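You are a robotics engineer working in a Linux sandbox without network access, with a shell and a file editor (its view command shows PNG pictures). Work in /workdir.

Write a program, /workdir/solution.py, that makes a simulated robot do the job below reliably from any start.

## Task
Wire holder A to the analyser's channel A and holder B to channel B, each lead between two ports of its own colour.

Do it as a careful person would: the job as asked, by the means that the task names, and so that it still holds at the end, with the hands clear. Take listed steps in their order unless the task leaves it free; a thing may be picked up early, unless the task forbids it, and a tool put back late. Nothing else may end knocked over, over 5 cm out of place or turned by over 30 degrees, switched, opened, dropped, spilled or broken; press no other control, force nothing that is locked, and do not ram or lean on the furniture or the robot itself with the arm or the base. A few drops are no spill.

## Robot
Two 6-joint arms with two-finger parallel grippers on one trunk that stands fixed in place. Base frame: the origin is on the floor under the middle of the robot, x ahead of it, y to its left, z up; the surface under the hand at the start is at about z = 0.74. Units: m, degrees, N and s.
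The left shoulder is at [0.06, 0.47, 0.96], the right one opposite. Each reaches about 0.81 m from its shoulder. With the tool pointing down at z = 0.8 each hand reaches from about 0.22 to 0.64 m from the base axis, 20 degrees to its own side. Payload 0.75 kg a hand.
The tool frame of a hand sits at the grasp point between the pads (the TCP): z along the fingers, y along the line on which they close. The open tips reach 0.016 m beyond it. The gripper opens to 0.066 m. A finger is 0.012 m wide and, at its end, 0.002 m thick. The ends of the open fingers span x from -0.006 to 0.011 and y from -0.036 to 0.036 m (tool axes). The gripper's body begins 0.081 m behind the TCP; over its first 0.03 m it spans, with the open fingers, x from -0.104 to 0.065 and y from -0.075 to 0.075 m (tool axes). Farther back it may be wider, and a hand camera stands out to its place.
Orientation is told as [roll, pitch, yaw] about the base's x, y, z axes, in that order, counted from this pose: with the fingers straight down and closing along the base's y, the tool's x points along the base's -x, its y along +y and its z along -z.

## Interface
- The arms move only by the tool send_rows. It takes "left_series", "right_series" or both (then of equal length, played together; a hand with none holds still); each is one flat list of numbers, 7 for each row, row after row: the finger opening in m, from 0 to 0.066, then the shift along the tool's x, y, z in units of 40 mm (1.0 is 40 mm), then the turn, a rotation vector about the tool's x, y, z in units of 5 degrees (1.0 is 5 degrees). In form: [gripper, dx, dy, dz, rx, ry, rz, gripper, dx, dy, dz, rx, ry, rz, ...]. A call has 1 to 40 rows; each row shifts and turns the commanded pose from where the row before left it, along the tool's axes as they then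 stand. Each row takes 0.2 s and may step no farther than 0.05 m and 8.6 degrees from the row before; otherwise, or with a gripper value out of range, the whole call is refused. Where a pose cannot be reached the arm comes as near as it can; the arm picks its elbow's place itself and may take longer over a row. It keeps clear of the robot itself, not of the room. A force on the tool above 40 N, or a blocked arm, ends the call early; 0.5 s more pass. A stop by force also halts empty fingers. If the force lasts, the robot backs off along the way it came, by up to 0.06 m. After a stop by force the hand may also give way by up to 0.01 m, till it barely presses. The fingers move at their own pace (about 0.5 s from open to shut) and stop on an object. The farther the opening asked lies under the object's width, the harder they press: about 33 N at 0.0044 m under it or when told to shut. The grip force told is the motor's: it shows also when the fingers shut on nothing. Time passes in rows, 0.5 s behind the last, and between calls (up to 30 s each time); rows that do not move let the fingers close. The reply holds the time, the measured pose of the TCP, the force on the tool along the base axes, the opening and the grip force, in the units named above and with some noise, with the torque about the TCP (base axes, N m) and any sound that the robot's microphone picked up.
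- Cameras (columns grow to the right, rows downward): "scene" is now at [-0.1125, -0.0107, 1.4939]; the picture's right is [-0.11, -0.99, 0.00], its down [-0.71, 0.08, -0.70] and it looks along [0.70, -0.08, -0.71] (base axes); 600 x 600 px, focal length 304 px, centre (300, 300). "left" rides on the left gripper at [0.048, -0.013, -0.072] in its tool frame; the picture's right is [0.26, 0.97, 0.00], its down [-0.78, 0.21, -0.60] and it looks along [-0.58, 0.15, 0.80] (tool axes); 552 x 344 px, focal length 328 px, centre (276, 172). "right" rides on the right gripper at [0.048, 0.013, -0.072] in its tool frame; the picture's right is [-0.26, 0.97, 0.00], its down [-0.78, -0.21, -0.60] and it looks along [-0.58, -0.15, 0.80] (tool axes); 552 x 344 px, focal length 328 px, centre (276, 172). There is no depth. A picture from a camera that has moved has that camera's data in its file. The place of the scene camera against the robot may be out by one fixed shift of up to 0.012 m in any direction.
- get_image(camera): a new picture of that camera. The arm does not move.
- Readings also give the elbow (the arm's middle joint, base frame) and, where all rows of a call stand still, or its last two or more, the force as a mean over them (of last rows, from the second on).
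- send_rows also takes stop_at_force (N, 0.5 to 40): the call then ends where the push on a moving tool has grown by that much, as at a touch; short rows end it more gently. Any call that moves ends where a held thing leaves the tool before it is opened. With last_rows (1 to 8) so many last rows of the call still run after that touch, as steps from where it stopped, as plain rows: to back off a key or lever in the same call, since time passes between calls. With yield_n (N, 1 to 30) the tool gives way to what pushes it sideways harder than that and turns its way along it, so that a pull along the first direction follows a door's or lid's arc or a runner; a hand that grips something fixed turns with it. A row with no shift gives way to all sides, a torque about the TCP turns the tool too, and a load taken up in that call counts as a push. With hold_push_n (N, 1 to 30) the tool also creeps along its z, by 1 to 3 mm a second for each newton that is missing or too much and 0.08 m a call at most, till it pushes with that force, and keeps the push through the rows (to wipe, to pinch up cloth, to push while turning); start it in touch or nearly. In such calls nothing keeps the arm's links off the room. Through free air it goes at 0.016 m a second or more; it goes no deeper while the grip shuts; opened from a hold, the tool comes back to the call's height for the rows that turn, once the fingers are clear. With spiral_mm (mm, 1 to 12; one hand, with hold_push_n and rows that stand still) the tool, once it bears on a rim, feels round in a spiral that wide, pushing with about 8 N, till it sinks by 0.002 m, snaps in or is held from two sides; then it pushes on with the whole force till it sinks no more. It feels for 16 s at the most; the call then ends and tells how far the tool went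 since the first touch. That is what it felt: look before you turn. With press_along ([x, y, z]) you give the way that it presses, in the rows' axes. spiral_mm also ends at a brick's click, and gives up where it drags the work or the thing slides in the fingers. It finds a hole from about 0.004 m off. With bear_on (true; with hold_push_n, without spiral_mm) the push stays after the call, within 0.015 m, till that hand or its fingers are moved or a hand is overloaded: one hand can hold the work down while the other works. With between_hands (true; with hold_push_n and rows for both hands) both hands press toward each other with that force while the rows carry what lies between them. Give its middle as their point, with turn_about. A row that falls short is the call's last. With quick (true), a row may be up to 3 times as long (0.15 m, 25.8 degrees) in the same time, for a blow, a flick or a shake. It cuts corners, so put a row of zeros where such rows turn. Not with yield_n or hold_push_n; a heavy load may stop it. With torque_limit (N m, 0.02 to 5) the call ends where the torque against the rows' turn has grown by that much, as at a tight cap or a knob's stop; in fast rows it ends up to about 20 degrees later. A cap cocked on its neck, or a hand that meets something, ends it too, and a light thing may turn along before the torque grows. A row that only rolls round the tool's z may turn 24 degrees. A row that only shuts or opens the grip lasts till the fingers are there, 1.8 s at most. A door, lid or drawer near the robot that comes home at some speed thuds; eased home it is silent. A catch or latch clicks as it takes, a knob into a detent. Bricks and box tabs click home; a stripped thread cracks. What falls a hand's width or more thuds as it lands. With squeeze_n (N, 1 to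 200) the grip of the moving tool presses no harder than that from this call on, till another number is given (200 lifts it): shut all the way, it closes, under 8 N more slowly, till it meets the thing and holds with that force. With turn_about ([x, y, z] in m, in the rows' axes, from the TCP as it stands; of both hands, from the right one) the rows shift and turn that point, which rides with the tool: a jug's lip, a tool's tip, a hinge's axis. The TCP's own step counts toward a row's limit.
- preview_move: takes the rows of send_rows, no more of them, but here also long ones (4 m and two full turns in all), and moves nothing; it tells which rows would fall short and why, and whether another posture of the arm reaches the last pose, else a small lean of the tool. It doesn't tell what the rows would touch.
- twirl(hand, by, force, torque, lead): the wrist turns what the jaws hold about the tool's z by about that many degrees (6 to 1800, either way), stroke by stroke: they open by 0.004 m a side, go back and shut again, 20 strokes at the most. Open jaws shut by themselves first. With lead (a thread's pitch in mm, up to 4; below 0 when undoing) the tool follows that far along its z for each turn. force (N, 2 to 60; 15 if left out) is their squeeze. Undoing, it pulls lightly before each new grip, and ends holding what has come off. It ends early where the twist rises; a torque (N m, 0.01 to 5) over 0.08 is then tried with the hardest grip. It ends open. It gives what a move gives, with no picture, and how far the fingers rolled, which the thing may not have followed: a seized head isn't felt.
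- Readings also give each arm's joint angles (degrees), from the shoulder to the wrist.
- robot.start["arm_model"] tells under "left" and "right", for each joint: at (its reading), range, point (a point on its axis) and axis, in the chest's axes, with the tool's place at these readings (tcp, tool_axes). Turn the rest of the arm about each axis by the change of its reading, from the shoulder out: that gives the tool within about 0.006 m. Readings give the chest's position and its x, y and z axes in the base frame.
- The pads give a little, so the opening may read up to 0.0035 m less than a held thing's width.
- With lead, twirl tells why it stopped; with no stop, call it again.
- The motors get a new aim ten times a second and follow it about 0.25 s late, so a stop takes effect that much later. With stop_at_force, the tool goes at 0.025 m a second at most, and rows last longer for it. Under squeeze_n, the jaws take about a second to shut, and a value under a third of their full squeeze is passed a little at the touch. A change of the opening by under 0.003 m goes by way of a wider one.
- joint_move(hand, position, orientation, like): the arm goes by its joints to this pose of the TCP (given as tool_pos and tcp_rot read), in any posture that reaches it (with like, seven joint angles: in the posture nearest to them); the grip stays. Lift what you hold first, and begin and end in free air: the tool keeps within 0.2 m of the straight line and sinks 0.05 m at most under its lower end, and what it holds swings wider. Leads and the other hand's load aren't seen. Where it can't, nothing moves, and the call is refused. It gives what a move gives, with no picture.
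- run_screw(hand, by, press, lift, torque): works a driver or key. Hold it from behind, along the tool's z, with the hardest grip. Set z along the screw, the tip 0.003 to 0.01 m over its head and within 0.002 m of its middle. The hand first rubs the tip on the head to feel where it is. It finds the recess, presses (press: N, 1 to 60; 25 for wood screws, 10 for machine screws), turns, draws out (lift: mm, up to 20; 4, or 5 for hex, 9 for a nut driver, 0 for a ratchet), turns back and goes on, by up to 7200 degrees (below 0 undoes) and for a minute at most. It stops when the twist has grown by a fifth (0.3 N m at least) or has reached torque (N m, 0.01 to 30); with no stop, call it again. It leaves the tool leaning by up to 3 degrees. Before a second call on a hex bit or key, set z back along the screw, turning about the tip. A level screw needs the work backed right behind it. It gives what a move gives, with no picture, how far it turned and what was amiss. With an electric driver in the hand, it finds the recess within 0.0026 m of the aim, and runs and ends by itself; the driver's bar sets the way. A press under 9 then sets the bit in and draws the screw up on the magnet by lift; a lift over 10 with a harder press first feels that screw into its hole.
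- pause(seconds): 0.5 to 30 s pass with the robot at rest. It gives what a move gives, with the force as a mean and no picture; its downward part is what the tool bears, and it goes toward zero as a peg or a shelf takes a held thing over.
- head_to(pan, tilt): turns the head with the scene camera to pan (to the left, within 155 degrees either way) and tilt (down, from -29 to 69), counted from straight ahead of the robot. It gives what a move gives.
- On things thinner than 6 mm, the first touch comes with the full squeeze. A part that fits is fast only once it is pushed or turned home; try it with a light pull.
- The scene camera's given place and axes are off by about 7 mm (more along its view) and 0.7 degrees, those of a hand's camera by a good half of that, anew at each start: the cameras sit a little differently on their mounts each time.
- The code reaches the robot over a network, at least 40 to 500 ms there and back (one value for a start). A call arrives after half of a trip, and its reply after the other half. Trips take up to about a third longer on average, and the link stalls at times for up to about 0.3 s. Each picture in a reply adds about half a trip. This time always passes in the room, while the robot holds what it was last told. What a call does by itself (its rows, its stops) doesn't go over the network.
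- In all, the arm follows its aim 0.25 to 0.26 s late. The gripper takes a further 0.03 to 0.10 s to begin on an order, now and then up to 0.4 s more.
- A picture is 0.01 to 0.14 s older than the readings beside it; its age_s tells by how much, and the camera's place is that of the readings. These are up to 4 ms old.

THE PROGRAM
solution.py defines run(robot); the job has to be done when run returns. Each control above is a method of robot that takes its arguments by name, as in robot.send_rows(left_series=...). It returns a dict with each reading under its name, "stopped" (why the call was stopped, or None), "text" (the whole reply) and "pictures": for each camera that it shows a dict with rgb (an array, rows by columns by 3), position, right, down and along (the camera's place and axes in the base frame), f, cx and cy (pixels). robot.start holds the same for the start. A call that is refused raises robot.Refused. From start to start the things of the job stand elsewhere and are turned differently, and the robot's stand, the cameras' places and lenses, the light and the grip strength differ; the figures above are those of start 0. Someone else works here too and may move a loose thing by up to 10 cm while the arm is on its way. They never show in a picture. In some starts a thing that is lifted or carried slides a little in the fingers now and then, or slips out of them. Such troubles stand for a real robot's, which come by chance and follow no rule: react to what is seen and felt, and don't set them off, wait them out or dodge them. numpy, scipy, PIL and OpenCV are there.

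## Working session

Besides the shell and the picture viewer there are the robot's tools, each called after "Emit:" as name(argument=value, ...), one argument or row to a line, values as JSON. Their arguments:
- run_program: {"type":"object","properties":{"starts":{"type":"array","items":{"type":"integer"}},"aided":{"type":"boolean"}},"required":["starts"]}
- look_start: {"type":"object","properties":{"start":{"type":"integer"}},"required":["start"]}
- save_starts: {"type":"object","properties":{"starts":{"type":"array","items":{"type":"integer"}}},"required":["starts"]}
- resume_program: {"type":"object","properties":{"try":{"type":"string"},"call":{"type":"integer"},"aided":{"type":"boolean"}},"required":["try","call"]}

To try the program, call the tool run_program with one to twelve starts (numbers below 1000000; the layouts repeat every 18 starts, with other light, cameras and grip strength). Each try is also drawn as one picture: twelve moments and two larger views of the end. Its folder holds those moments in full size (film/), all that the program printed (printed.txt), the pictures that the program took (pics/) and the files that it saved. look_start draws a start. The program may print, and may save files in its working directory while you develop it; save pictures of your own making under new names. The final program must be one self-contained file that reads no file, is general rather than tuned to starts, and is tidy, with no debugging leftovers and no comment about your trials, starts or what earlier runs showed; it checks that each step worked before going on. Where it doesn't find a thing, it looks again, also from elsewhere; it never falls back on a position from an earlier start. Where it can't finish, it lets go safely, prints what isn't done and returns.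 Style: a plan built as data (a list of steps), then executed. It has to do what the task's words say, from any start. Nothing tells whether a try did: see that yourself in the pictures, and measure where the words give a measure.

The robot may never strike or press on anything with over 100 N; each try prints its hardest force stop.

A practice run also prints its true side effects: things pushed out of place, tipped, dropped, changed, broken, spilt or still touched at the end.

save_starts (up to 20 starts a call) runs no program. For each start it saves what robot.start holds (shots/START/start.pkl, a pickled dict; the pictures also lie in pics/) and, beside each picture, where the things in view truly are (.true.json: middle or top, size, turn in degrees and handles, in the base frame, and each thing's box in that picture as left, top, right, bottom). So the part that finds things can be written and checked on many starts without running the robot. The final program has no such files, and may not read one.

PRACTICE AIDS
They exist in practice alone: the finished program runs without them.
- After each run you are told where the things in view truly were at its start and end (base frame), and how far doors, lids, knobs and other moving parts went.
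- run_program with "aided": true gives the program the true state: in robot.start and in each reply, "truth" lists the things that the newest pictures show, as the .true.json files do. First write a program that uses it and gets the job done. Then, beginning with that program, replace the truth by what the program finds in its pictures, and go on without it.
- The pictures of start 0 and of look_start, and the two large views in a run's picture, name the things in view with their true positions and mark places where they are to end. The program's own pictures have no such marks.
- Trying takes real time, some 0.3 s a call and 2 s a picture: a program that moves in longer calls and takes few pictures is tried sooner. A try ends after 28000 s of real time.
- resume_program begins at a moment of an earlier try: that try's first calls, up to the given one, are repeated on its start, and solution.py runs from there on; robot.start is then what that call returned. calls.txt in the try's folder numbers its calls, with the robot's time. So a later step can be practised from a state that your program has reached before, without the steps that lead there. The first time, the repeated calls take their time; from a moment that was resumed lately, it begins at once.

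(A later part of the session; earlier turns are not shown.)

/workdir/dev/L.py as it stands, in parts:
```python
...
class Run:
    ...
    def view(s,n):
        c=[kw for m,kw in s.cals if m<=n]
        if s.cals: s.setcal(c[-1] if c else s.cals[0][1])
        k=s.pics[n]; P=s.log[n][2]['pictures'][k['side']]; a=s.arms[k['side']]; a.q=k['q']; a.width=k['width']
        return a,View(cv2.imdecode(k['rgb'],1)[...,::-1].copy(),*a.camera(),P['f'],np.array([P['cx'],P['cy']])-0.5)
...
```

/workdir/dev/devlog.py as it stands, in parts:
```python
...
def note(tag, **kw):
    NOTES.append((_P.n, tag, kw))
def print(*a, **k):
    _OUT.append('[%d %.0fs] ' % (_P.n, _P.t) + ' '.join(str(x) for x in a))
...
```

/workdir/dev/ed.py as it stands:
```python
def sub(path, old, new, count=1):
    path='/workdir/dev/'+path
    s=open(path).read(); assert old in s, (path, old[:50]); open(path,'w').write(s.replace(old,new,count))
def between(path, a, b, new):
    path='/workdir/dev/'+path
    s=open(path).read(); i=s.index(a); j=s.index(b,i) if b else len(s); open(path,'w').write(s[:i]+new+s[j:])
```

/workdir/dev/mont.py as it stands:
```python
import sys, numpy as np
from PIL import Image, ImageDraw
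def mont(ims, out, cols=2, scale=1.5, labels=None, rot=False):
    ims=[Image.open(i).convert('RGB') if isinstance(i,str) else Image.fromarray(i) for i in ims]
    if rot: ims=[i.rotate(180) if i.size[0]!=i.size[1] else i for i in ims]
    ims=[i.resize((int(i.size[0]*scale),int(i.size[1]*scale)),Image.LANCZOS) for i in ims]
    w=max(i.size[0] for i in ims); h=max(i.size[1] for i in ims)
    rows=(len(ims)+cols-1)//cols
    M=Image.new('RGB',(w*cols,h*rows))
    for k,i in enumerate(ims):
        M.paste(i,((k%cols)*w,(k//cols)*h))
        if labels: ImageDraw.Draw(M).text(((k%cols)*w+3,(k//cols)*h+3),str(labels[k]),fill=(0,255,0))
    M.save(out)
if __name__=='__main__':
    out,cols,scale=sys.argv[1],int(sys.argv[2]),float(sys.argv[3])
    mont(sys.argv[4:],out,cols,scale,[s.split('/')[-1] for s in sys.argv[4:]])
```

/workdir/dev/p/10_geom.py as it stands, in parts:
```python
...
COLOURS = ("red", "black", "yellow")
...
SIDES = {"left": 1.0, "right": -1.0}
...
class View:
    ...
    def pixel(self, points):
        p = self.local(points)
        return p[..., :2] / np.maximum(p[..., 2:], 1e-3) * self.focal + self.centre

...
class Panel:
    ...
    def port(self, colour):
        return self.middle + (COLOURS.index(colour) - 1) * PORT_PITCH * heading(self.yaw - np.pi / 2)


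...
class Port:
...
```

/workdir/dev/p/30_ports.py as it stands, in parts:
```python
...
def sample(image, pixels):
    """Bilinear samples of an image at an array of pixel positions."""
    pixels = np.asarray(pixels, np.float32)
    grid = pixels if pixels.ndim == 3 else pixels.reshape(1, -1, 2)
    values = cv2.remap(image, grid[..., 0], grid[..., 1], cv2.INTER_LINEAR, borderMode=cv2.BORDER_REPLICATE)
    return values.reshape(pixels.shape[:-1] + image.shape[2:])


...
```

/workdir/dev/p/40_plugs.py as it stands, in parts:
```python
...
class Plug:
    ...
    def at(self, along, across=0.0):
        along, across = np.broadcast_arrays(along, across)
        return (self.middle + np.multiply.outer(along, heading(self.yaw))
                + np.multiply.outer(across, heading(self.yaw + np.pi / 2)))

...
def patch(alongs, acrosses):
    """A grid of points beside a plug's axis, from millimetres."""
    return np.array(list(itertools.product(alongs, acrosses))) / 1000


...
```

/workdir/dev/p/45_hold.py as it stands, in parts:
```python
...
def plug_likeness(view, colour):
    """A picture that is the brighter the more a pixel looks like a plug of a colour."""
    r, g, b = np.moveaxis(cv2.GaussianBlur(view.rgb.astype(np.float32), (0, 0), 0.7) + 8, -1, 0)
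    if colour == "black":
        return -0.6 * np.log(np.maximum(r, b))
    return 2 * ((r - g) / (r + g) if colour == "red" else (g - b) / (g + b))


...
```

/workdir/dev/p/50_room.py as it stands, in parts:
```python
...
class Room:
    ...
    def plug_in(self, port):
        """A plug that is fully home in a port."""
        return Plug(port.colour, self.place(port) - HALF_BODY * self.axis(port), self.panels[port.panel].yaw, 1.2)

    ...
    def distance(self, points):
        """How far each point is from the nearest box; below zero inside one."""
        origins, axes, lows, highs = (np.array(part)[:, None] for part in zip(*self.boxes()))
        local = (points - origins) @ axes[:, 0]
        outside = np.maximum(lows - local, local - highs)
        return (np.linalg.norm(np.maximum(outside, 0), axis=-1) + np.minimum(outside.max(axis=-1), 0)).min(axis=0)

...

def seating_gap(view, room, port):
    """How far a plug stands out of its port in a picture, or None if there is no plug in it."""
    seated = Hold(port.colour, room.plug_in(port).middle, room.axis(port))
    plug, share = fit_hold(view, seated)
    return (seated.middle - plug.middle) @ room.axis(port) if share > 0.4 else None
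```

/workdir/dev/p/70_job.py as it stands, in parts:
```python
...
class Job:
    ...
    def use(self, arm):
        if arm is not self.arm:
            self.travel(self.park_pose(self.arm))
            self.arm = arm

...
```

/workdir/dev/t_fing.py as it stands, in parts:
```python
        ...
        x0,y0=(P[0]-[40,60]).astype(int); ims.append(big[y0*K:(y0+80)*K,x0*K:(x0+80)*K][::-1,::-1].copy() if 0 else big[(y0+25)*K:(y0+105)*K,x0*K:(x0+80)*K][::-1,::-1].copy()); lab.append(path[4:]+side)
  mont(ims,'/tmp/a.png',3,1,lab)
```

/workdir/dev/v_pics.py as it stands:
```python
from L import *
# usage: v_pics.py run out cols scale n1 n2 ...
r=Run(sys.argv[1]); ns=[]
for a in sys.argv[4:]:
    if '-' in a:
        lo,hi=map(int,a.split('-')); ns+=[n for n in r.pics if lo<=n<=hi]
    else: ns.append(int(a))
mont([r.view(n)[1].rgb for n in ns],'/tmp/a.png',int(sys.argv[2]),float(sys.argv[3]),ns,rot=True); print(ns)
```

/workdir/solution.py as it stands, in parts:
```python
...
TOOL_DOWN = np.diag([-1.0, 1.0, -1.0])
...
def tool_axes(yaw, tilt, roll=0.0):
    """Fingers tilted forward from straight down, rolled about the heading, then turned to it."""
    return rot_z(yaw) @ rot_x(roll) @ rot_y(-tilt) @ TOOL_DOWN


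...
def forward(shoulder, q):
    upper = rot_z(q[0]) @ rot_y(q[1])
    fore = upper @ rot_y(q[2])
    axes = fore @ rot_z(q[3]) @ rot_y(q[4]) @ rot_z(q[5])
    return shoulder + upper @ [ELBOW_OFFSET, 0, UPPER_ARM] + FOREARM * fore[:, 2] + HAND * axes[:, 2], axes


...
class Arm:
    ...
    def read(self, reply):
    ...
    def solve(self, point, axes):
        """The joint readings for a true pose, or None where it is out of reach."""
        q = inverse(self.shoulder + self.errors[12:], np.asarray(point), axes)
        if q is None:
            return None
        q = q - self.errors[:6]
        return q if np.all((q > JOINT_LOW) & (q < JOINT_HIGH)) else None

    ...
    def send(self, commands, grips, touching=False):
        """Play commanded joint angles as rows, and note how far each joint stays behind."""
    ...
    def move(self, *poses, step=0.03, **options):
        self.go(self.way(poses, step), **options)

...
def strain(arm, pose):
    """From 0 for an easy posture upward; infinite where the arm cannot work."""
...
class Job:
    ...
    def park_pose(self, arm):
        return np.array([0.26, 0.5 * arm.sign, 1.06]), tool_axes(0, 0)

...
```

```bash
cd /workdir/dev; cat > /tmp/exp_jm.py <<'E'

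def run(robot):
    job = Job(robot)
    for arm in job.arms:
        print(arm.side, arm.reply[arm.side+'_tcp_rot'], arm.reply[arm.side+'_tool_pos'])
    def tour(arm):
        L=[]
        for p,yaw,t in [((0.40,0.25,0.86),0,15),((0.32,0.1,0.84),-60,15),((0.42,0.3,0.88),60,18),((0.40,0.05,0.86),0,18),((0.3,0.3,0.9),30,10),((0.40,0.25,0.86),0,15)]:
            arm.move((np.array(p)*[1,arm.sign,1],tool_axes(np.radians(yaw*arm.sign),np.radians(t))),step=0.045,rest=2)
            L.append(np.degrees(arm.command-arm.q))
        print(arm.side,'lags\n',np.round(L,2))
    def reset(arm):
        q=arm.q+arm.lag
        point, axes = forward(arm.shoulder, q)
        turn = Rotation.from_matrix(axes @ TOOL_DOWN).as_euler("xyz", degrees=True)
        t=arm.reply['time']; before=arm.q
        arm.read(robot.joint_move(hand=arm.side, position=point.tolist(), orientation=turn.tolist(), like=list(arm.reply[arm.side + "_joint angles"])))
        arm.command=q
        print('reset',arm.reply['time']-t,np.degrees(arm.q-before).round(2),np.degrees(q-arm.q).round(2),[l for l in arm.reply['text'].split('\n') if not l.startswith(('left','right','chest','head'))])
    for arm in job.arms: arm.move(job.park_pose(arm), step=0.045)
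    for arm in job.arms:
        tour(arm); reset(arm); tour(arm); reset(arm); reset(arm); tour(arm)
        arm.move(job.park_pose(arm), step=0.045)
E
cat p/*.py /tmp/exp_jm.py devlog.py > ../solution.py
```

```text
(no output)
```

Emit:
run_program(
  starts=[5],
  aided=true,
)

```text
start 5: the program ran to its end; ended at 127 s after 46 calls; force stops 0; side effects: none; picture: runs/012_start5/film.png
truly, at the start (base frame, m): red lead middle [0.32, 0.055, 0.743]; red plug middle [0.324, 0.221, 0.746], turned 114.0 degrees; red plug middle [0.316, -0.112, 0.746], turned 158.0 degrees; black lead middle [0.454, 0.158, 0.743]; black plug middle [0.437, 0.321, 0.746], turned 2.0 degrees; black plug middle [0.481, -0.005, 0.746], turned 169.0 degrees; yellow lead middle [0.45, 0.146, 0.744]; yellow plug middle [0.501, 0.303, 0.746], turned 168.0 degrees; yellow plug middle [0.395, -0.01, 0.746], turned -18.0 degrees; red lead middle [0.373, -0.433, 0.743]; red plug middle [0.367, -0.266, 0.746], turned 171.0 degrees; red plug middle [0.379, -0.6, 0.746], turned 159.0 degrees; black lead middle [0.442, -0.443, 0.743]; black plug middle [0.43, -0.276, 0.746], turned 133.0 degrees; black plug middle [0.453, -0.61, 0.746], turned -178.0 degrees; yellow lead middle [0.365, -0.295, 0.745]
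truly, at the end (base frame, m): red lead middle [0.32, 0.055, 0.743]; red plug middle [0.324, 0.221, 0.746], turned 114.0 degrees; red plug middle [0.316, -0.112, 0.746], turned 158.0 degrees; black lead middle [0.454, 0.158, 0.743]; black plug middle [0.437, 0.321, 0.746], turned 2.0 degrees; black plug middle [0.481, -0.005, 0.746], turned 169.0 degrees; yellow lead middle [0.45, 0.146, 0.744]; yellow plug middle [0.501, 0.303, 0.746], turned 168.0 degrees; yellow plug middle [0.395, -0.01, 0.746], turned -18.0 degrees; red lead middle [0.373, -0.433, 0.743]; red plug middle [0.367, -0.266, 0.746], turned 171.0 degrees; red plug middle [0.379, -0.6, 0.746], turned 159.0 degrees; black lead middle [0.442, -0.443, 0.743]; black plug middle [0.43, -0.276, 0.746], turned 133.0 degrees; black plug middle [0.453, -0.61, 0.746], turned -178.0 degrees; yellow lead middle [0.365, -0.295, 0.745]
.17]
 [ 0.15 -0.23 -0.3   0.26 -0.3  -0.29]
 [-0.11 -0.34 -0.44 -0.06  0.14  0.5 ]
 [-0.03 -0.26 -0.63 -0.15  0.04 -0.02]
 [-0.48 -1.94 -0.02  0.26  0.42 -0.4 ]
 [-0.13 -0.38 -0.51  0.12 -0.11 -0.32]]
```

```bash
cd /workdir; cat runs/012_start5/out.txt
```

```text
[0 0s] left [0.5, 0.5, 0.0] [0.3445, 0.081, 1.0141]
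[0 0s] right [-0.4, 0.3, 0.1] [0.3127, -0.1662, 1.0459]
[8 25s] left lags
 [[-0.32  0.66 -0.15  1.07 -0.36 -1.05]
 [-0.16  0.77 -0.1  -0.18 -0.19  0.15]
 [ 0.28  0.94 -0.63  0.26  0.35 -0.01]
 [-0.2   0.81 -0.52  0.12  0.25 -0.11]
 [-0.16 -0.08 -0.5   0.37  0.76 -0.35]
 [ 0.08  0.59 -0.2   0.82 -0.18 -0.7 ]]
[9 25s] reset 0.7999999999999972 [ 0.02  0.64  0.01  0.53 -0.1  -0.29] [ 0.07 -0.05 -0.21 -0.03 -0.07 -0.11] ['time: 25.4']
[15 44s] left lags
 [[-0.11 -1.42 -0.14  0.36  0.22 -0.44]
 [-0.17 -0.3  -0.6  -0.28  0.27  0.52]
 [ 0.06 -0.16 -0.41  0.23 -0.09 -0.5 ]
 [-0.14 -0.48 -0.52 -0.08  0.02  0.21]
 [ 0.58 -1.4  -0.01 -0.38  0.11  0.48]
 [ 0.28  0.03 -0.7  -0.14 -0.54  0.26]]
[16 44s] reset 0.7999999999999972 [ 0.04  0.21 -0.11  0.02 -0.11  0.01] [ 0.21 -0.18 -0.59 -0.16 -0.39  0.25] ['time: 44.5']
[17 45s] reset 0.7999999999999972 [-0.06  0.11 -0.18  0.13  0.03 -0.25] [ 0.31 -0.08 -0.52 -0.27 -0.53  0.51] ['time: 45.3']
[23 64s] left lags
 [[ 0.13 -1.59 -0.57  0.12 -0.48 -0.16]
 [-0.12 -0.26 -0.62 -0.22  0.25  0.33]
 [ 0.33 -0.07 -0.88 -0.02  0.49  0.19]
 [-0.22 -0.79  0.15  0.02 -0.41  0.17]
 [ 0.72 -1.14 -0.48 -0.29  0.24  0.79]
 [ 0.34  0.13 -0.89 -0.29 -0.18  0.51]]
[30 86s] right lags
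 [[ 0.08  1.21 -0.79 -0.64 -0.39  0.15]
 [ 0.15  0.7  -0.27  0.41  0.03 -0.65]
 [ 0.04  0.72 -0.47 -0.4   0.71  0.55]
 [ 0.08  0.29 -0.06  0.32 -0.08 -0.61]
 [-0.12 -0.97  0.46 -0.15  0.46  0.04]
 [-0.03  0.66 -0.37 -0.58 -0.13  0.25]]
[31 87s] reset 0.7000000000000028 [ 0.03  0.82 -0.04 -0.35 -0.08  0.22] [-0.05 -0.16 -0.33 -0.15 -0.05  0.04] ['time: 86.8']
[37 105s] right lags
 [[ 0.11 -1.45 -0.4  -0.09 -0.24 -0.04]
 [ 0.28 -0.06 -0.78 -0.23  0.08  0.37]
 [-0.05 -0.17 -0.53 -0.19  0.1   0.6 ]
 [ 0.23 -0.1  -1.17  0.3   0.3  -0.19]
 [ 0.22 -2.23  0.22  0.04  0.52  0.41]
 [-0.01 -0.33 -0.61  0.14 -0.21 -0.1 ]]
[38 106s] reset 0.7999999999999972 [ 0.04 -0.   -0.   -0.12 -0.06  0.13] [-0.05 -0.33 -0.61  0.26 -0.15 -0.23] ['time: 106.0']
[39 107s] reset 0.7999999999999972 [-0.05 -0.01 -0.01  0.12 -0.06 -0.14] [ 0.04 -0.32 -0.61  0.01 -0.14  0.04] ['time: 106.8']
[45 125s] right lags
 [[ 0.17 -1.6  -0.59  0.15  0.03  0.17]
 [ 0.15 -0.23 -0.3   0.26 -0.3  -0.29]
 [-0.11 -0.34 -0.44 -0.06  0.14  0.5 ]
 [-0.03 -0.26 -0.63 -0.15  0.04 -0.02]
 [-0.48 -1.94 -0.02  0.26  0.42 -0.4 ]
 [-0.13 -0.38 -0.51  0.12 -0.11 -0.32]]
```

```bash
cd /workdir/dev; cat > /tmp/exp_jm.py <<'E'

def run(robot):
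    job = Job(robot); rng=np.random.default_rng(int(1e4*abs(robot.start['left_tool_pos'][0])))
    def reset(arm):
        q=arm.q+arm.lag
        point, axes = forward(arm.shoulder, q)
        turn = Rotation.from_matrix(axes @ TOOL_DOWN).as_euler("xyz", degrees=True)
        arm.read(robot.joint_move(hand=arm.side, position=point.tolist(), orientation=turn.tolist(), like=list(arm.reply[arm.side + "_joint angles"])))
        arm.command=q
    for arm in job.arms: arm.move(job.park_pose(arm), step=0.045)
    for arm in job.arms:
        reset(arm)
        for i in range(9):
            while True:
                p=np.array([rng.uniform(.27,.42),arm.sign*rng.uniform(-.05,.45),0.93]); R=tool_axes(rng.uniform(-1.3,1.3)*(i%2),rng.uniform(.15,.4))
                if strain(arm,(p,R))<1: break
            def go(q):
                way=list(np.linspace(arm.command,q,int(np.abs(q-arm.command).max()/0.15)+2)[1:])
                q0=arm.q; t0=arm.reply['time']; arm.send(way,[0.066]*len(way)); note('lag',side=arm.side,q0=q0,q=arm.q,c=arm.command,F=arm.force)
            go(arm.solve(p,R))
            for j in range(5):
                go(arm.command+np.radians(rng.choice([-1,1],6)*rng.uniform(0.3,1,6)*[1,2.5,2,1.5,1.5,1.5]))
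        arm.move(job.park_pose(arm), step=0.045)
E
cat p/*.py /tmp/exp_jm.py devlog.py > ../solution.py
```

```text
(no output)
```

Emit:
run_program(
  starts=[5,0,3,9],
  aided=true,
)

```text
start 5: the program ran to its end; ended at 122 s after 114 calls; force stops 0; side effects: none; picture: runs/013_start5/film.png
truly, at the start (base frame, m): red lead middle [0.32, 0.055, 0.743]; red plug middle [0.324, 0.221, 0.746], turned 114.0 degrees; red plug middle [0.316, -0.112, 0.746], turned 158.0 degrees; black lead middle [0.454, 0.158, 0.743]; black plug middle [0.437, 0.321, 0.746], turned 2.0 degrees; black plug middle [0.481, -0.005, 0.746], turned 169.0 degrees; yellow lead middle [0.45, 0.146, 0.744]; yellow plug middle [0.501, 0.303, 0.746], turned 168.0 degrees; yellow plug middle [0.395, -0.01, 0.746], turned -18.0 degrees; red lead middle [0.373, -0.433, 0.743]; red plug middle [0.367, -0.266, 0.746], turned 171.0 degrees; red plug middle [0.379, -0.6, 0.746], turned 159.0 degrees; black lead middle [0.442, -0.443, 0.743]; black plug middle [0.43, -0.276, 0.746], turned 133.0 degrees; black plug middle [0.453, -0.61, 0.746], turned -178.0 degrees; yellow lead middle [0.365, -0.295, 0.745]
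truly, at the end (base frame, m): red lead middle [0.32, 0.055, 0.743]; red plug middle [0.324, 0.221, 0.746], turned 114.0 degrees; red plug middle [0.316, -0.112, 0.746], turned 158.0 degrees; black lead middle [0.454, 0.158, 0.743]; black plug middle [0.437, 0.321, 0.746], turned 2.0 degrees; black plug middle [0.481, -0.005, 0.746], turned 169.0 degrees; yellow lead middle [0.45, 0.146, 0.744]; yellow plug middle [0.501, 0.303, 0.746], turned 168.0 degrees; yellow plug middle [0.395, -0.01, 0.746], turned -18.0 degrees; red lead middle [0.373, -0.433, 0.743]; red plug middle [0.367, -0.266, 0.746], turned 171.0 degrees; red plug middle [0.379, -0.6, 0.746], turned 159.0 degrees; black lead middle [0.442, -0.443, 0.743]; black plug middle [0.43, -0.276, 0.746], turned 133.0 degrees; black plug middle [0.453, -0.61, 0.746], turned -178.0 degrees; yellow lead middle [0.365, -0.295, 0.745]

start 0: the program ran to its end; ended at 147 s after 114 calls; force stops 0; side effects: none; picture: runs/013_start0/film.png
truly, at the start (base frame, m): red lead middle [0.338, 0.228, 0.743]; red plug middle [0.364, 0.393, 0.746], turned 29.0 degrees; red plug middle [0.323, 0.061, 0.746], turned 166.0 degrees; black lead middle [0.331, 0.06, 0.743]; black plug middle [0.354, 0.226, 0.746], turned 154.0 degrees; black plug middle [0.297, -0.103, 0.746], turned 166.0 degrees; yellow lead middle [0.416, 0.162, 0.743]; yellow plug middle [0.403, 0.328, 0.746], turned 169.0 degrees; yellow plug middle [0.43, -0.003, 0.746], turned 146.0 degrees; red lead middle [0.44, -0.247, 0.743]; red plug middle [0.414, -0.082, 0.746], turned 131.0 degrees; red plug middle [0.467, -0.412, 0.746], turned 32.0 degrees; black lead middle [0.468, -0.38, 0.743]; black plug middle [0.437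, -0.213, 0.746], turned 21.0 degrees; black plug middle [0.536, -0.532, 0.746], turned -166.0 degrees; yellow lead middle [0.328, -0.339, 0.743]
truly, at the end (base frame, m): red lead middle [0.338, 0.228, 0.743]; red plug middle [0.364, 0.393, 0.746], turned 29.0 degrees; red plug middle [0.323, 0.061, 0.746], turned 166.0 degrees; black lead middle [0.331, 0.06, 0.743]; black plug middle [0.354, 0.226, 0.746], turned 154.0 degrees; black plug middle [0.297, -0.103, 0.746], turned 166.0 degrees; yellow lead middle [0.416, 0.162, 0.743]; yellow plug middle [0.403, 0.328, 0.746], turned 169.0 degrees; yellow plug middle [0.43, -0.003, 0.746], turned 146.0 degrees; red lead middle [0.44, -0.247, 0.743]; red plug middle [0.414, -0.082, 0.746], turned 131.0 degrees; red plug middle [0.467, -0.412, 0.746], turned 32.0 degrees; black lead middle [0.468, -0.38, 0.743]; black plug middle [0.437, -0.213, 0.746], turned 21.0 degrees; black plug middle [0.536, -0.532, 0.746], turned -166.0 degrees; yellow lead middle [0.328, -0.339, 0.743]

start 3: the program ran to its end; ended at 165 s after 114 calls; force stops 0; side effects: none; picture: runs/013_start3/film.png
truly, at the start (base frame, m): red lead middle [0.359, 0.215, 0.743]; red plug middle [0.302, 0.371, 0.746], turned 105.0 degrees; red plug middle [0.416, 0.057, 0.746], turned -164.0 degrees; black lead middle [0.287, 0.021, 0.743]; black plug middle [0.297, 0.188, 0.746], turned 126.0 degrees; black plug middle [0.277, -0.146, 0.746], turned 175.0 degrees; yellow lead middle [0.399, 0.099, 0.744]; yellow plug middle [0.433, 0.26, 0.746], turned 165.0 degrees; yellow plug middle [0.377, -0.067, 0.746], turned 85.0 degrees; red lead middle [0.413, -0.443, 0.743]; red plug middle [0.408, -0.277, 0.746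], turned 117.0 degrees; red plug middle [0.418, -0.611, 0.746], turned 161.0 degrees; black lead middle [0.366, -0.418, 0.743]; black plug middle [0.345, -0.252, 0.746], turned 136.0 degrees; black plug middle [0.386, -0.584, 0.746], turned -175.0 degrees; yellow lead middle [0.231, -0.346, 0.743]
truly, at the end (base frame, m): red lead middle [0.359, 0.215, 0.743]; red plug middle [0.302, 0.371, 0.746], turned 105.0 degrees; red plug middle [0.416, 0.057, 0.746], turned -164.0 degrees; black lead middle [0.287, 0.021, 0.743]; black plug middle [0.297, 0.188, 0.746], turned 126.0 degrees; black plug middle [0.277, -0.146, 0.746], turned 175.0 degrees; yellow lead middle [0.399, 0.099, 0.744]; yellow plug middle [0.433, 0.26, 0.746], turned 165.0 degrees; yellow plug middle [0.377, -0.067, 0.746], turned 85.0 degrees; red lead middle [0.413, -0.443, 0.743]; red plug middle [0.408, -0.277, 0.746], turned 117.0 degrees; red plug middle [0.418, -0.611, 0.746], turned 161.0 degrees; black lead middle [0.366, -0.418, 0.743]; black plug middle [0.345, -0.252, 0.746], turned 136.0 degrees; black plug middle [0.386, -0.584, 0.746], turned -175.0 degrees; yellow lead middle [0.231, -0.346, 0.743]

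start 9: the program ran to its end; ended at 126 s after 114 calls; force stops 0; side effects: none; picture: runs/013_start9/film.png
truly, at the start (base frame, m): red lead middle [0.28, 0.122, 0.743]; red plug middle [0.272, 0.289, 0.746], turned 118.0 degrees; red plug middle [0.288, -0.045, 0.746], turned 162.0 degrees; black lead middle [0.419, 0.206, 0.743]; black plug middle [0.468, 0.366, 0.746], turned 112.0 degrees; black plug middle [0.37, 0.047, 0.746], turned 161.0 degrees; yellow lead middle [0.493, 0.175, 0.743]; yellow plug middle [0.519, 0.339, 0.746], turned 155.0 degrees; yellow plug middle [0.467, 0.011, 0.746], turned 132.0 degrees; red lead middle [0.399, -0.223, 0.743]; red plug middle [0.419, -0.057, 0.746], turned 109.0 degrees; red plug middle [0.38, -0.389, 0.746], turned 153.0 degrees; black lead middle [0.467, -0.3, 0.743]; black plug middle [0.484, -0.134, 0.746], turned 124.0 degrees; black plug middle [0.45, -0.466, 0.746], turned 172.0 degrees; yellow lead middle [0.292, -0.31, 0.743]
truly, at the end (base frame, m): red lead middle [0.28, 0.122, 0.743]; red plug middle [0.272, 0.289, 0.746], turned 118.0 degrees; red plug middle [0.288, -0.045, 0.746], turned 162.0 degrees; black lead middle [0.419, 0.206, 0.743]; black plug middle [0.468, 0.366, 0.746], turned 112.0 degrees; black plug middle [0.37, 0.047, 0.746], turned 161.0 degrees; yellow lead middle [0.493, 0.175, 0.743]; yellow plug middle [0.519, 0.339, 0.746], turned 155.0 degrees; yellow plug middle [0.467, 0.011, 0.746], turned 132.0 degrees; red lead middle [0.399, -0.223, 0.743]; red plug middle [0.419, -0.057, 0.746], turned 109.0 degrees; red plug middle [0.38, -0.389, 0.746], turned 153.0 degrees; black lead middle [0.467, -0.3, 0.743]; black plug middle [0.484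, -0.134, 0.746], turned 124.0 degrees; black plug middle [0.45, -0.466, 0.746], turned 172.0 degrees; yellow lead middle [0.292, -0.31, 0.743]
```

```bash
cd /workdir/dev; cat > t_lag.py <<'E'
from L import *
import matplotlib; matplotlib.use('Agg'); import matplotlib.pyplot as plt
fig,ax=plt.subplots(2,3,figsize=(13,7)); ax=ax.ravel()
for ci,p in enumerate(sys.argv[1:]):
    r=Run(p)
    for side in SIDES:
        N=[kw for n,t,kw in r.notes if t=='lag' and kw['side']==side]
        q=np.array([k['q'] for k in N]); d=np.degrees(q-[k['q0'] for k in N]); lag=np.degrees([k['c']-k['q'] for k in N])
        out=[]
        for j in range(6):
            up=d[:,j]>0.15; dn=d[:,j]<-0.15
            out.append('%.2f±%.2f/%.2f±%.2f'%(np.median(lag[up,j]),lag[up,j].std(),np.median(lag[dn,j]),lag[dn,j].std()))
            reach=np.array([np.hypot(*(forward(np.zeros(3),x)[0][:2])) for x in q])
            x=reach if j<3 else np.degrees(q[:,j])
            ax[j].plot(x[up],lag[up,j],'^',color='C%d'%ci,ms=3); ax[j].plot(x[dn],lag[dn,j],'x',color='C%d'%ci,ms=3)
        print(p[4:],side[0],*out)
plt.tight_layout(); plt.savefig('/tmp/a.png',dpi=80)
E
rm -f /tmp/a.png; python3 t_lag.py 013_start{5,0,3,9}
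```

```text
Traceback (most recent call last):
  File "/workdir/dev/t_lag.py", line 2, in <module>
    import matplotlib; matplotlib.use('Agg'); import matplotlib.pyplot as plt
    ^^^^^^^^^^^^^^^^^
ModuleNotFoundError: No module named 'matplotlib'
```

```bash
cd /workdir/dev; cat > t_lag.py <<'E'
from L import *
rows=[]
for ci,p in enumerate(sys.argv[1:]):
    r=Run(p)
    for side in SIDES:
        N=[kw for n,t,kw in r.notes if t=='lag' and kw['side']==side]
        q=np.array([k['q'] for k in N]); d=np.degrees(q-[k['q0'] for k in N]); lag=np.degrees([k['c']-k['q'] for k in N])
        out=[]
        reach=np.array([np.hypot(*(forward(np.zeros(3),x)[0][:2])) for x in q])
        for j in range(6):
            up=d[:,j]>0.15; dn=d[:,j]<-0.15
            out.append('%.2f±%.2f/%.2f±%.2f'%(np.median(lag[up,j]),lag[up,j].std(),np.median(lag[dn,j]),lag[dn,j].std()))
        print(p[4:],side[0],*out)
        s=''
        for j in (0,1,2):
          for m in (d[:,j]>0.15,d[:,j]<-0.15):
            c=np.polyfit(reach[m]-0.45,lag[m,j],1); s+='  j%d %.2f+%.1fr ±%.2f'%(j+1,c[1],c[0],(lag[m,j]-np.polyval(c,reach[m]-.45)).std())
        print('     ',s)
E
python3 t_lag.py 013_start{5,0,3,9}
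```

```text
start5 l 0.30±0.13/-0.17±0.17 -0.07±0.13/-1.79±0.26 0.02±0.18/-0.84±0.20 0.26±0.19/-0.12±0.17 0.33±0.25/-0.22±0.24 0.14±0.23/-0.16±0.26
        j1 0.23+-0.3r ±0.12  j1 -0.19+-0.4r ±0.17  j2 -0.09+-0.2r ±0.13  j2 -2.18+-3.7r ±0.13  j3 -0.02+-1.0r ±0.17  j3 -0.94+-1.6r ±0.17
start5 r 0.21±0.14/-0.24±0.17 -0.01±0.47/-2.00±0.58 0.02±0.25/-0.71±0.28 0.12±0.17/-0.25±0.17 0.19±0.19/-0.40±0.26 0.19±0.23/-0.20±0.22
        j1 0.21+-0.0r ±0.14  j1 -0.19+0.6r ±0.15  j2 -0.10+-1.9r ±0.42  j2 -2.37+-5.6r ±0.27  j3 -0.01+-0.4r ±0.24  j3 -0.69+-0.4r ±0.27
start0 l 0.20±0.12/-0.21±0.15 0.12±0.16/-1.56±0.30 0.03±0.17/-0.89±0.11 0.29±0.17/-0.11±0.21 0.40±0.21/-0.25±0.16 0.27±0.22/-0.29±0.25
        j1 0.20+-0.1r ±0.12  j1 -0.23+0.2r ±0.15  j2 -0.02+-1.5r ±0.10  j2 -2.08+-3.6r ±0.23  j3 -0.03+-0.3r ±0.17  j3 -0.90+0.1r ±0.11
start0 r 0.15±0.09/-0.24±0.10 -0.15±0.19/-1.73±0.37 0.03±0.32/-0.88±0.21 0.09±0.21/-0.22±0.19 0.23±0.23/-0.36±0.21 0.18±0.21/-0.31±0.21
        j1 0.15+-0.3r ±0.09  j1 -0.22+0.2r ±0.10  j2 -0.09+-2.2r ±0.13  j2 -2.20+-6.8r ±0.13  j3 -0.02+-0.5r ±0.32  j3 -0.88+0.4r ±0.21
start3 l 0.15±0.14/-0.19±0.16 -0.08±0.53/-1.77±0.96 0.11±0.38/-0.87±0.41 0.25±0.17/-0.11±0.17 0.13±0.19/-0.30±0.29 0.29±0.27/-0.20±0.17
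        j1 0.15+0.2r ±0.13  j1 -0.22+0.8r ±0.13  j2 -0.11+-2.4r ±0.47  j2 -1.96+-4.7r ±0.75  j3 0.08+0.6r ±0.37  j3 -0.89+-0.4r ±0.41
start3 r 0.22±0.16/-0.25±0.16 -0.07±0.59/-2.06±0.69 0.20±0.34/-0.72±0.52 0.12±0.17/-0.17±0.13 0.35±0.27/-0.34±0.31 0.19±0.22/-0.21±0.28
        j1 0.18+-0.2r ±0.16  j1 -0.24+0.3r ±0.16  j2 -0.30+-3.3r ±0.51  j2 -2.22+-3.9r ±0.62  j3 0.18+-1.0r ±0.34  j3 -0.80+-1.4r ±0.51
start9 l 0.12±0.16/-0.20±0.20 0.03±0.65/-1.88±0.80 0.09±0.34/-0.81±0.32 0.25±0.22/-0.05±0.19 0.28±0.25/-0.18±0.22 0.14±0.29/-0.34±0.25
        j1 0.09+-0.2r ±0.16  j1 -0.23+-0.2r ±0.20  j2 -0.17+-1.8r ±0.64  j2 -2.26+-5.7r ±0.70  j3 -0.08+-0.7r ±0.34  j3 -0.87+0.1r ±0.32
start9 r 0.16±0.18/-0.19±0.21 0.08±0.38/-1.38±0.32 0.00±0.31/-0.78±0.35 0.01±0.20/-0.38±0.19 -0.01±0.26/-0.51±0.28 0.31±0.26/-0.14±0.31
        j1 0.14+-0.7r ±0.17  j1 -0.56+-2.7r ±0.19  j2 -0.01+-2.8r ±0.26  j2 -1.96+-4.4r ±0.29  j3 -0.09+-1.6r ±0.29  j3 -0.59+2.2r ±0.30
```

```bash
cd /workdir/dev; rm -f /tmp/a.png; python3 v_pics.py 011_start7 2 1.0 995 997 1000 1002
```

```text
[995, 997, 1000, 1002]
```

View /tmp/a.png

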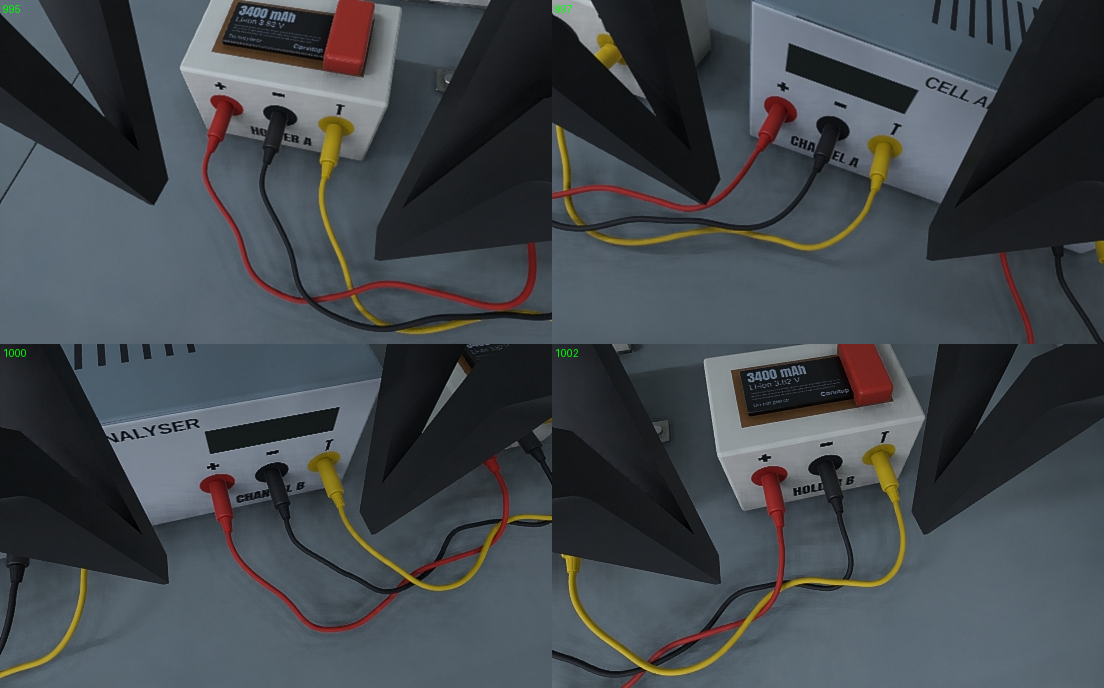

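```bash
cd /workdir/dev; python3 - <<'E'
from ed import *
between('p/50_room.py','\ndef seating_gap',None,'''def seating_gap(view, room, port):
    """How far a plug stands out of its port, by where its body ends in a picture; None if there is no plug."""
    likeness = plug_likeness(view, port.colour)
    body, beside, behind = (patch(along, (-across, across)) for along, across in
                            ((range(-12, -1, 2), 4.2), (range(-12, -1, 2), 7.8), (range(-21, -15), 5.0)))

    def merit(gap, aside):
        inside, *outside = (np.median(sample(likeness, view.pixel(room.plug_in(port).at(*(part + [-gap, aside]).T))))
                            if part is beside else
                            np.mean(sample(likeness, view.pixel(room.plug_in(port).at(*(part + [-gap, aside]).T))))
                            for part in (body, beside, behind))
        return inside - np.mean(outside)

    best, gap = max((merit(gap, aside), gap) for gap, aside in patch(range(-5, 18), np.arange(-3, 3.1, 0.5)))
    return best, gap


''')
E
cat > t_gap.py <<'E'
from L import *
for p in sys.argv[1:]:
    r=Run(p); ns=sorted(r.pics); s=''
    for n in ns[-4:]:
        a,v=r.view(n)
        i=int(np.argmin([distance(v.pixel(pn.middle),[276,200]) for pn in r.panels]))
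        s+=' |%d '%i+' '.join('%.2f/%.0f'%(b,g*1000) for b,g in (seating_gap(v,r.room,Port(i,c)) for c in COLOURS))
    print(p[4:],s); s=''
    for n in ns[1:18:3]:
        a,v=r.view(n)
        i=int(np.argmin([distance(v.pixel(pn.middle),[276,200]) for pn in r.panels]))
        s+=' |%d '%i+' '.join('%.2f'%(b) for b,g in (seating_gap(v,r.room,Port(i,c)) for c in COLOURS))
    print('   empty',s)
E
python3 t_gap.py 011_start{1,2,4,6,7,9}
```

```text
start1  |3 0.96/2 0.32/0 1.07/2 |2 0.97/1 0.34/1 1.10/1 |1 1.04/2 0.39/1 1.25/3 |0 1.02/3 0.42/2 1.26/2
   empty  |0 0.09 0.07 0.30 |0 0.47 0.64 1.03 |1 0.32 0.35 0.51 |3 0.39 0.27 0.33 |3 0.46 0.33 0.41 |3 0.03 0.06 0.03
start2  |3 1.07/3 0.33/2 1.17/3 |2 1.04/2 0.41/3 1.16/2 |1 0.93/2 0.53/7 1.07/3 |0 1.00/1 0.39/2 1.15/1
   empty  |0 0.02 0.24 1.02 |1 0.38 0.30 0.52 |3 0.03 0.06 0.00 |3 0.19 0.23 0.49 |2 0.31 0.33 0.49 |2 0.02 0.06 0.00
start4  |0 1.00/3 0.40/2 1.17/2 |1 1.01/5 0.36/-5 1.14/4 |2 1.01/3 0.39/4 1.14/2 |3 0.99/2 0.38/0 1.12/2
   empty  |0 0.04 0.05 0.16 |0 0.54 0.58 0.89 |1 0.57 0.57 0.87 |3 0.02 0.03 0.01 |3 0.72 0.48 0.52 |2 0.06 0.20 0.07
start6  |3 1.05/2 0.38/2 1.21/2 |2 1.06/1 0.40/2 1.19/1 |1 1.03/3 0.32/-5 1.21/3 |0 1.01/3 0.42/2 1.24/2
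   empty  |0 0.12 0.10 0.02 |0 0.51 0.61 0.97 |1 0.56 0.63 0.96 |3 0.33 0.09 0.02 |3 0.82 0.49 0.02 |2 0.08 0.25 0.01
start7  |0 0.99/1 0.42/2 1.17/2 |1 1.05/2 0.34/4 1.17/2 |2 1.07/1 0.39/2 1.19/1 |3 1.06/2 0.38/2 1.18/2
   empty  |0 0.07 0.06 0.03 |0 0.42 0.55 0.98 |1 0.52 0.59 0.96 |3 0.02 0.05 0.01 |3 0.84 0.54 0.49 |2 0.25 0.24 0.32
start9  |0 0.99/3 0.43/2 1.16/2 |1 1.02/3 0.33/-5 1.18/3 |2 1.02/2 0.36/3 1.11/3 |3 0.99/2 0.36/2 1.06/3
   empty  |0 0.08 0.11 0.29 |0 0.43 0.48 0.99 |1 0.32 0.29 0.50 |3 0.21 0.27 0.23 |3 0.89 0.66 0.34 |3 0.03 0.06 0.03
```

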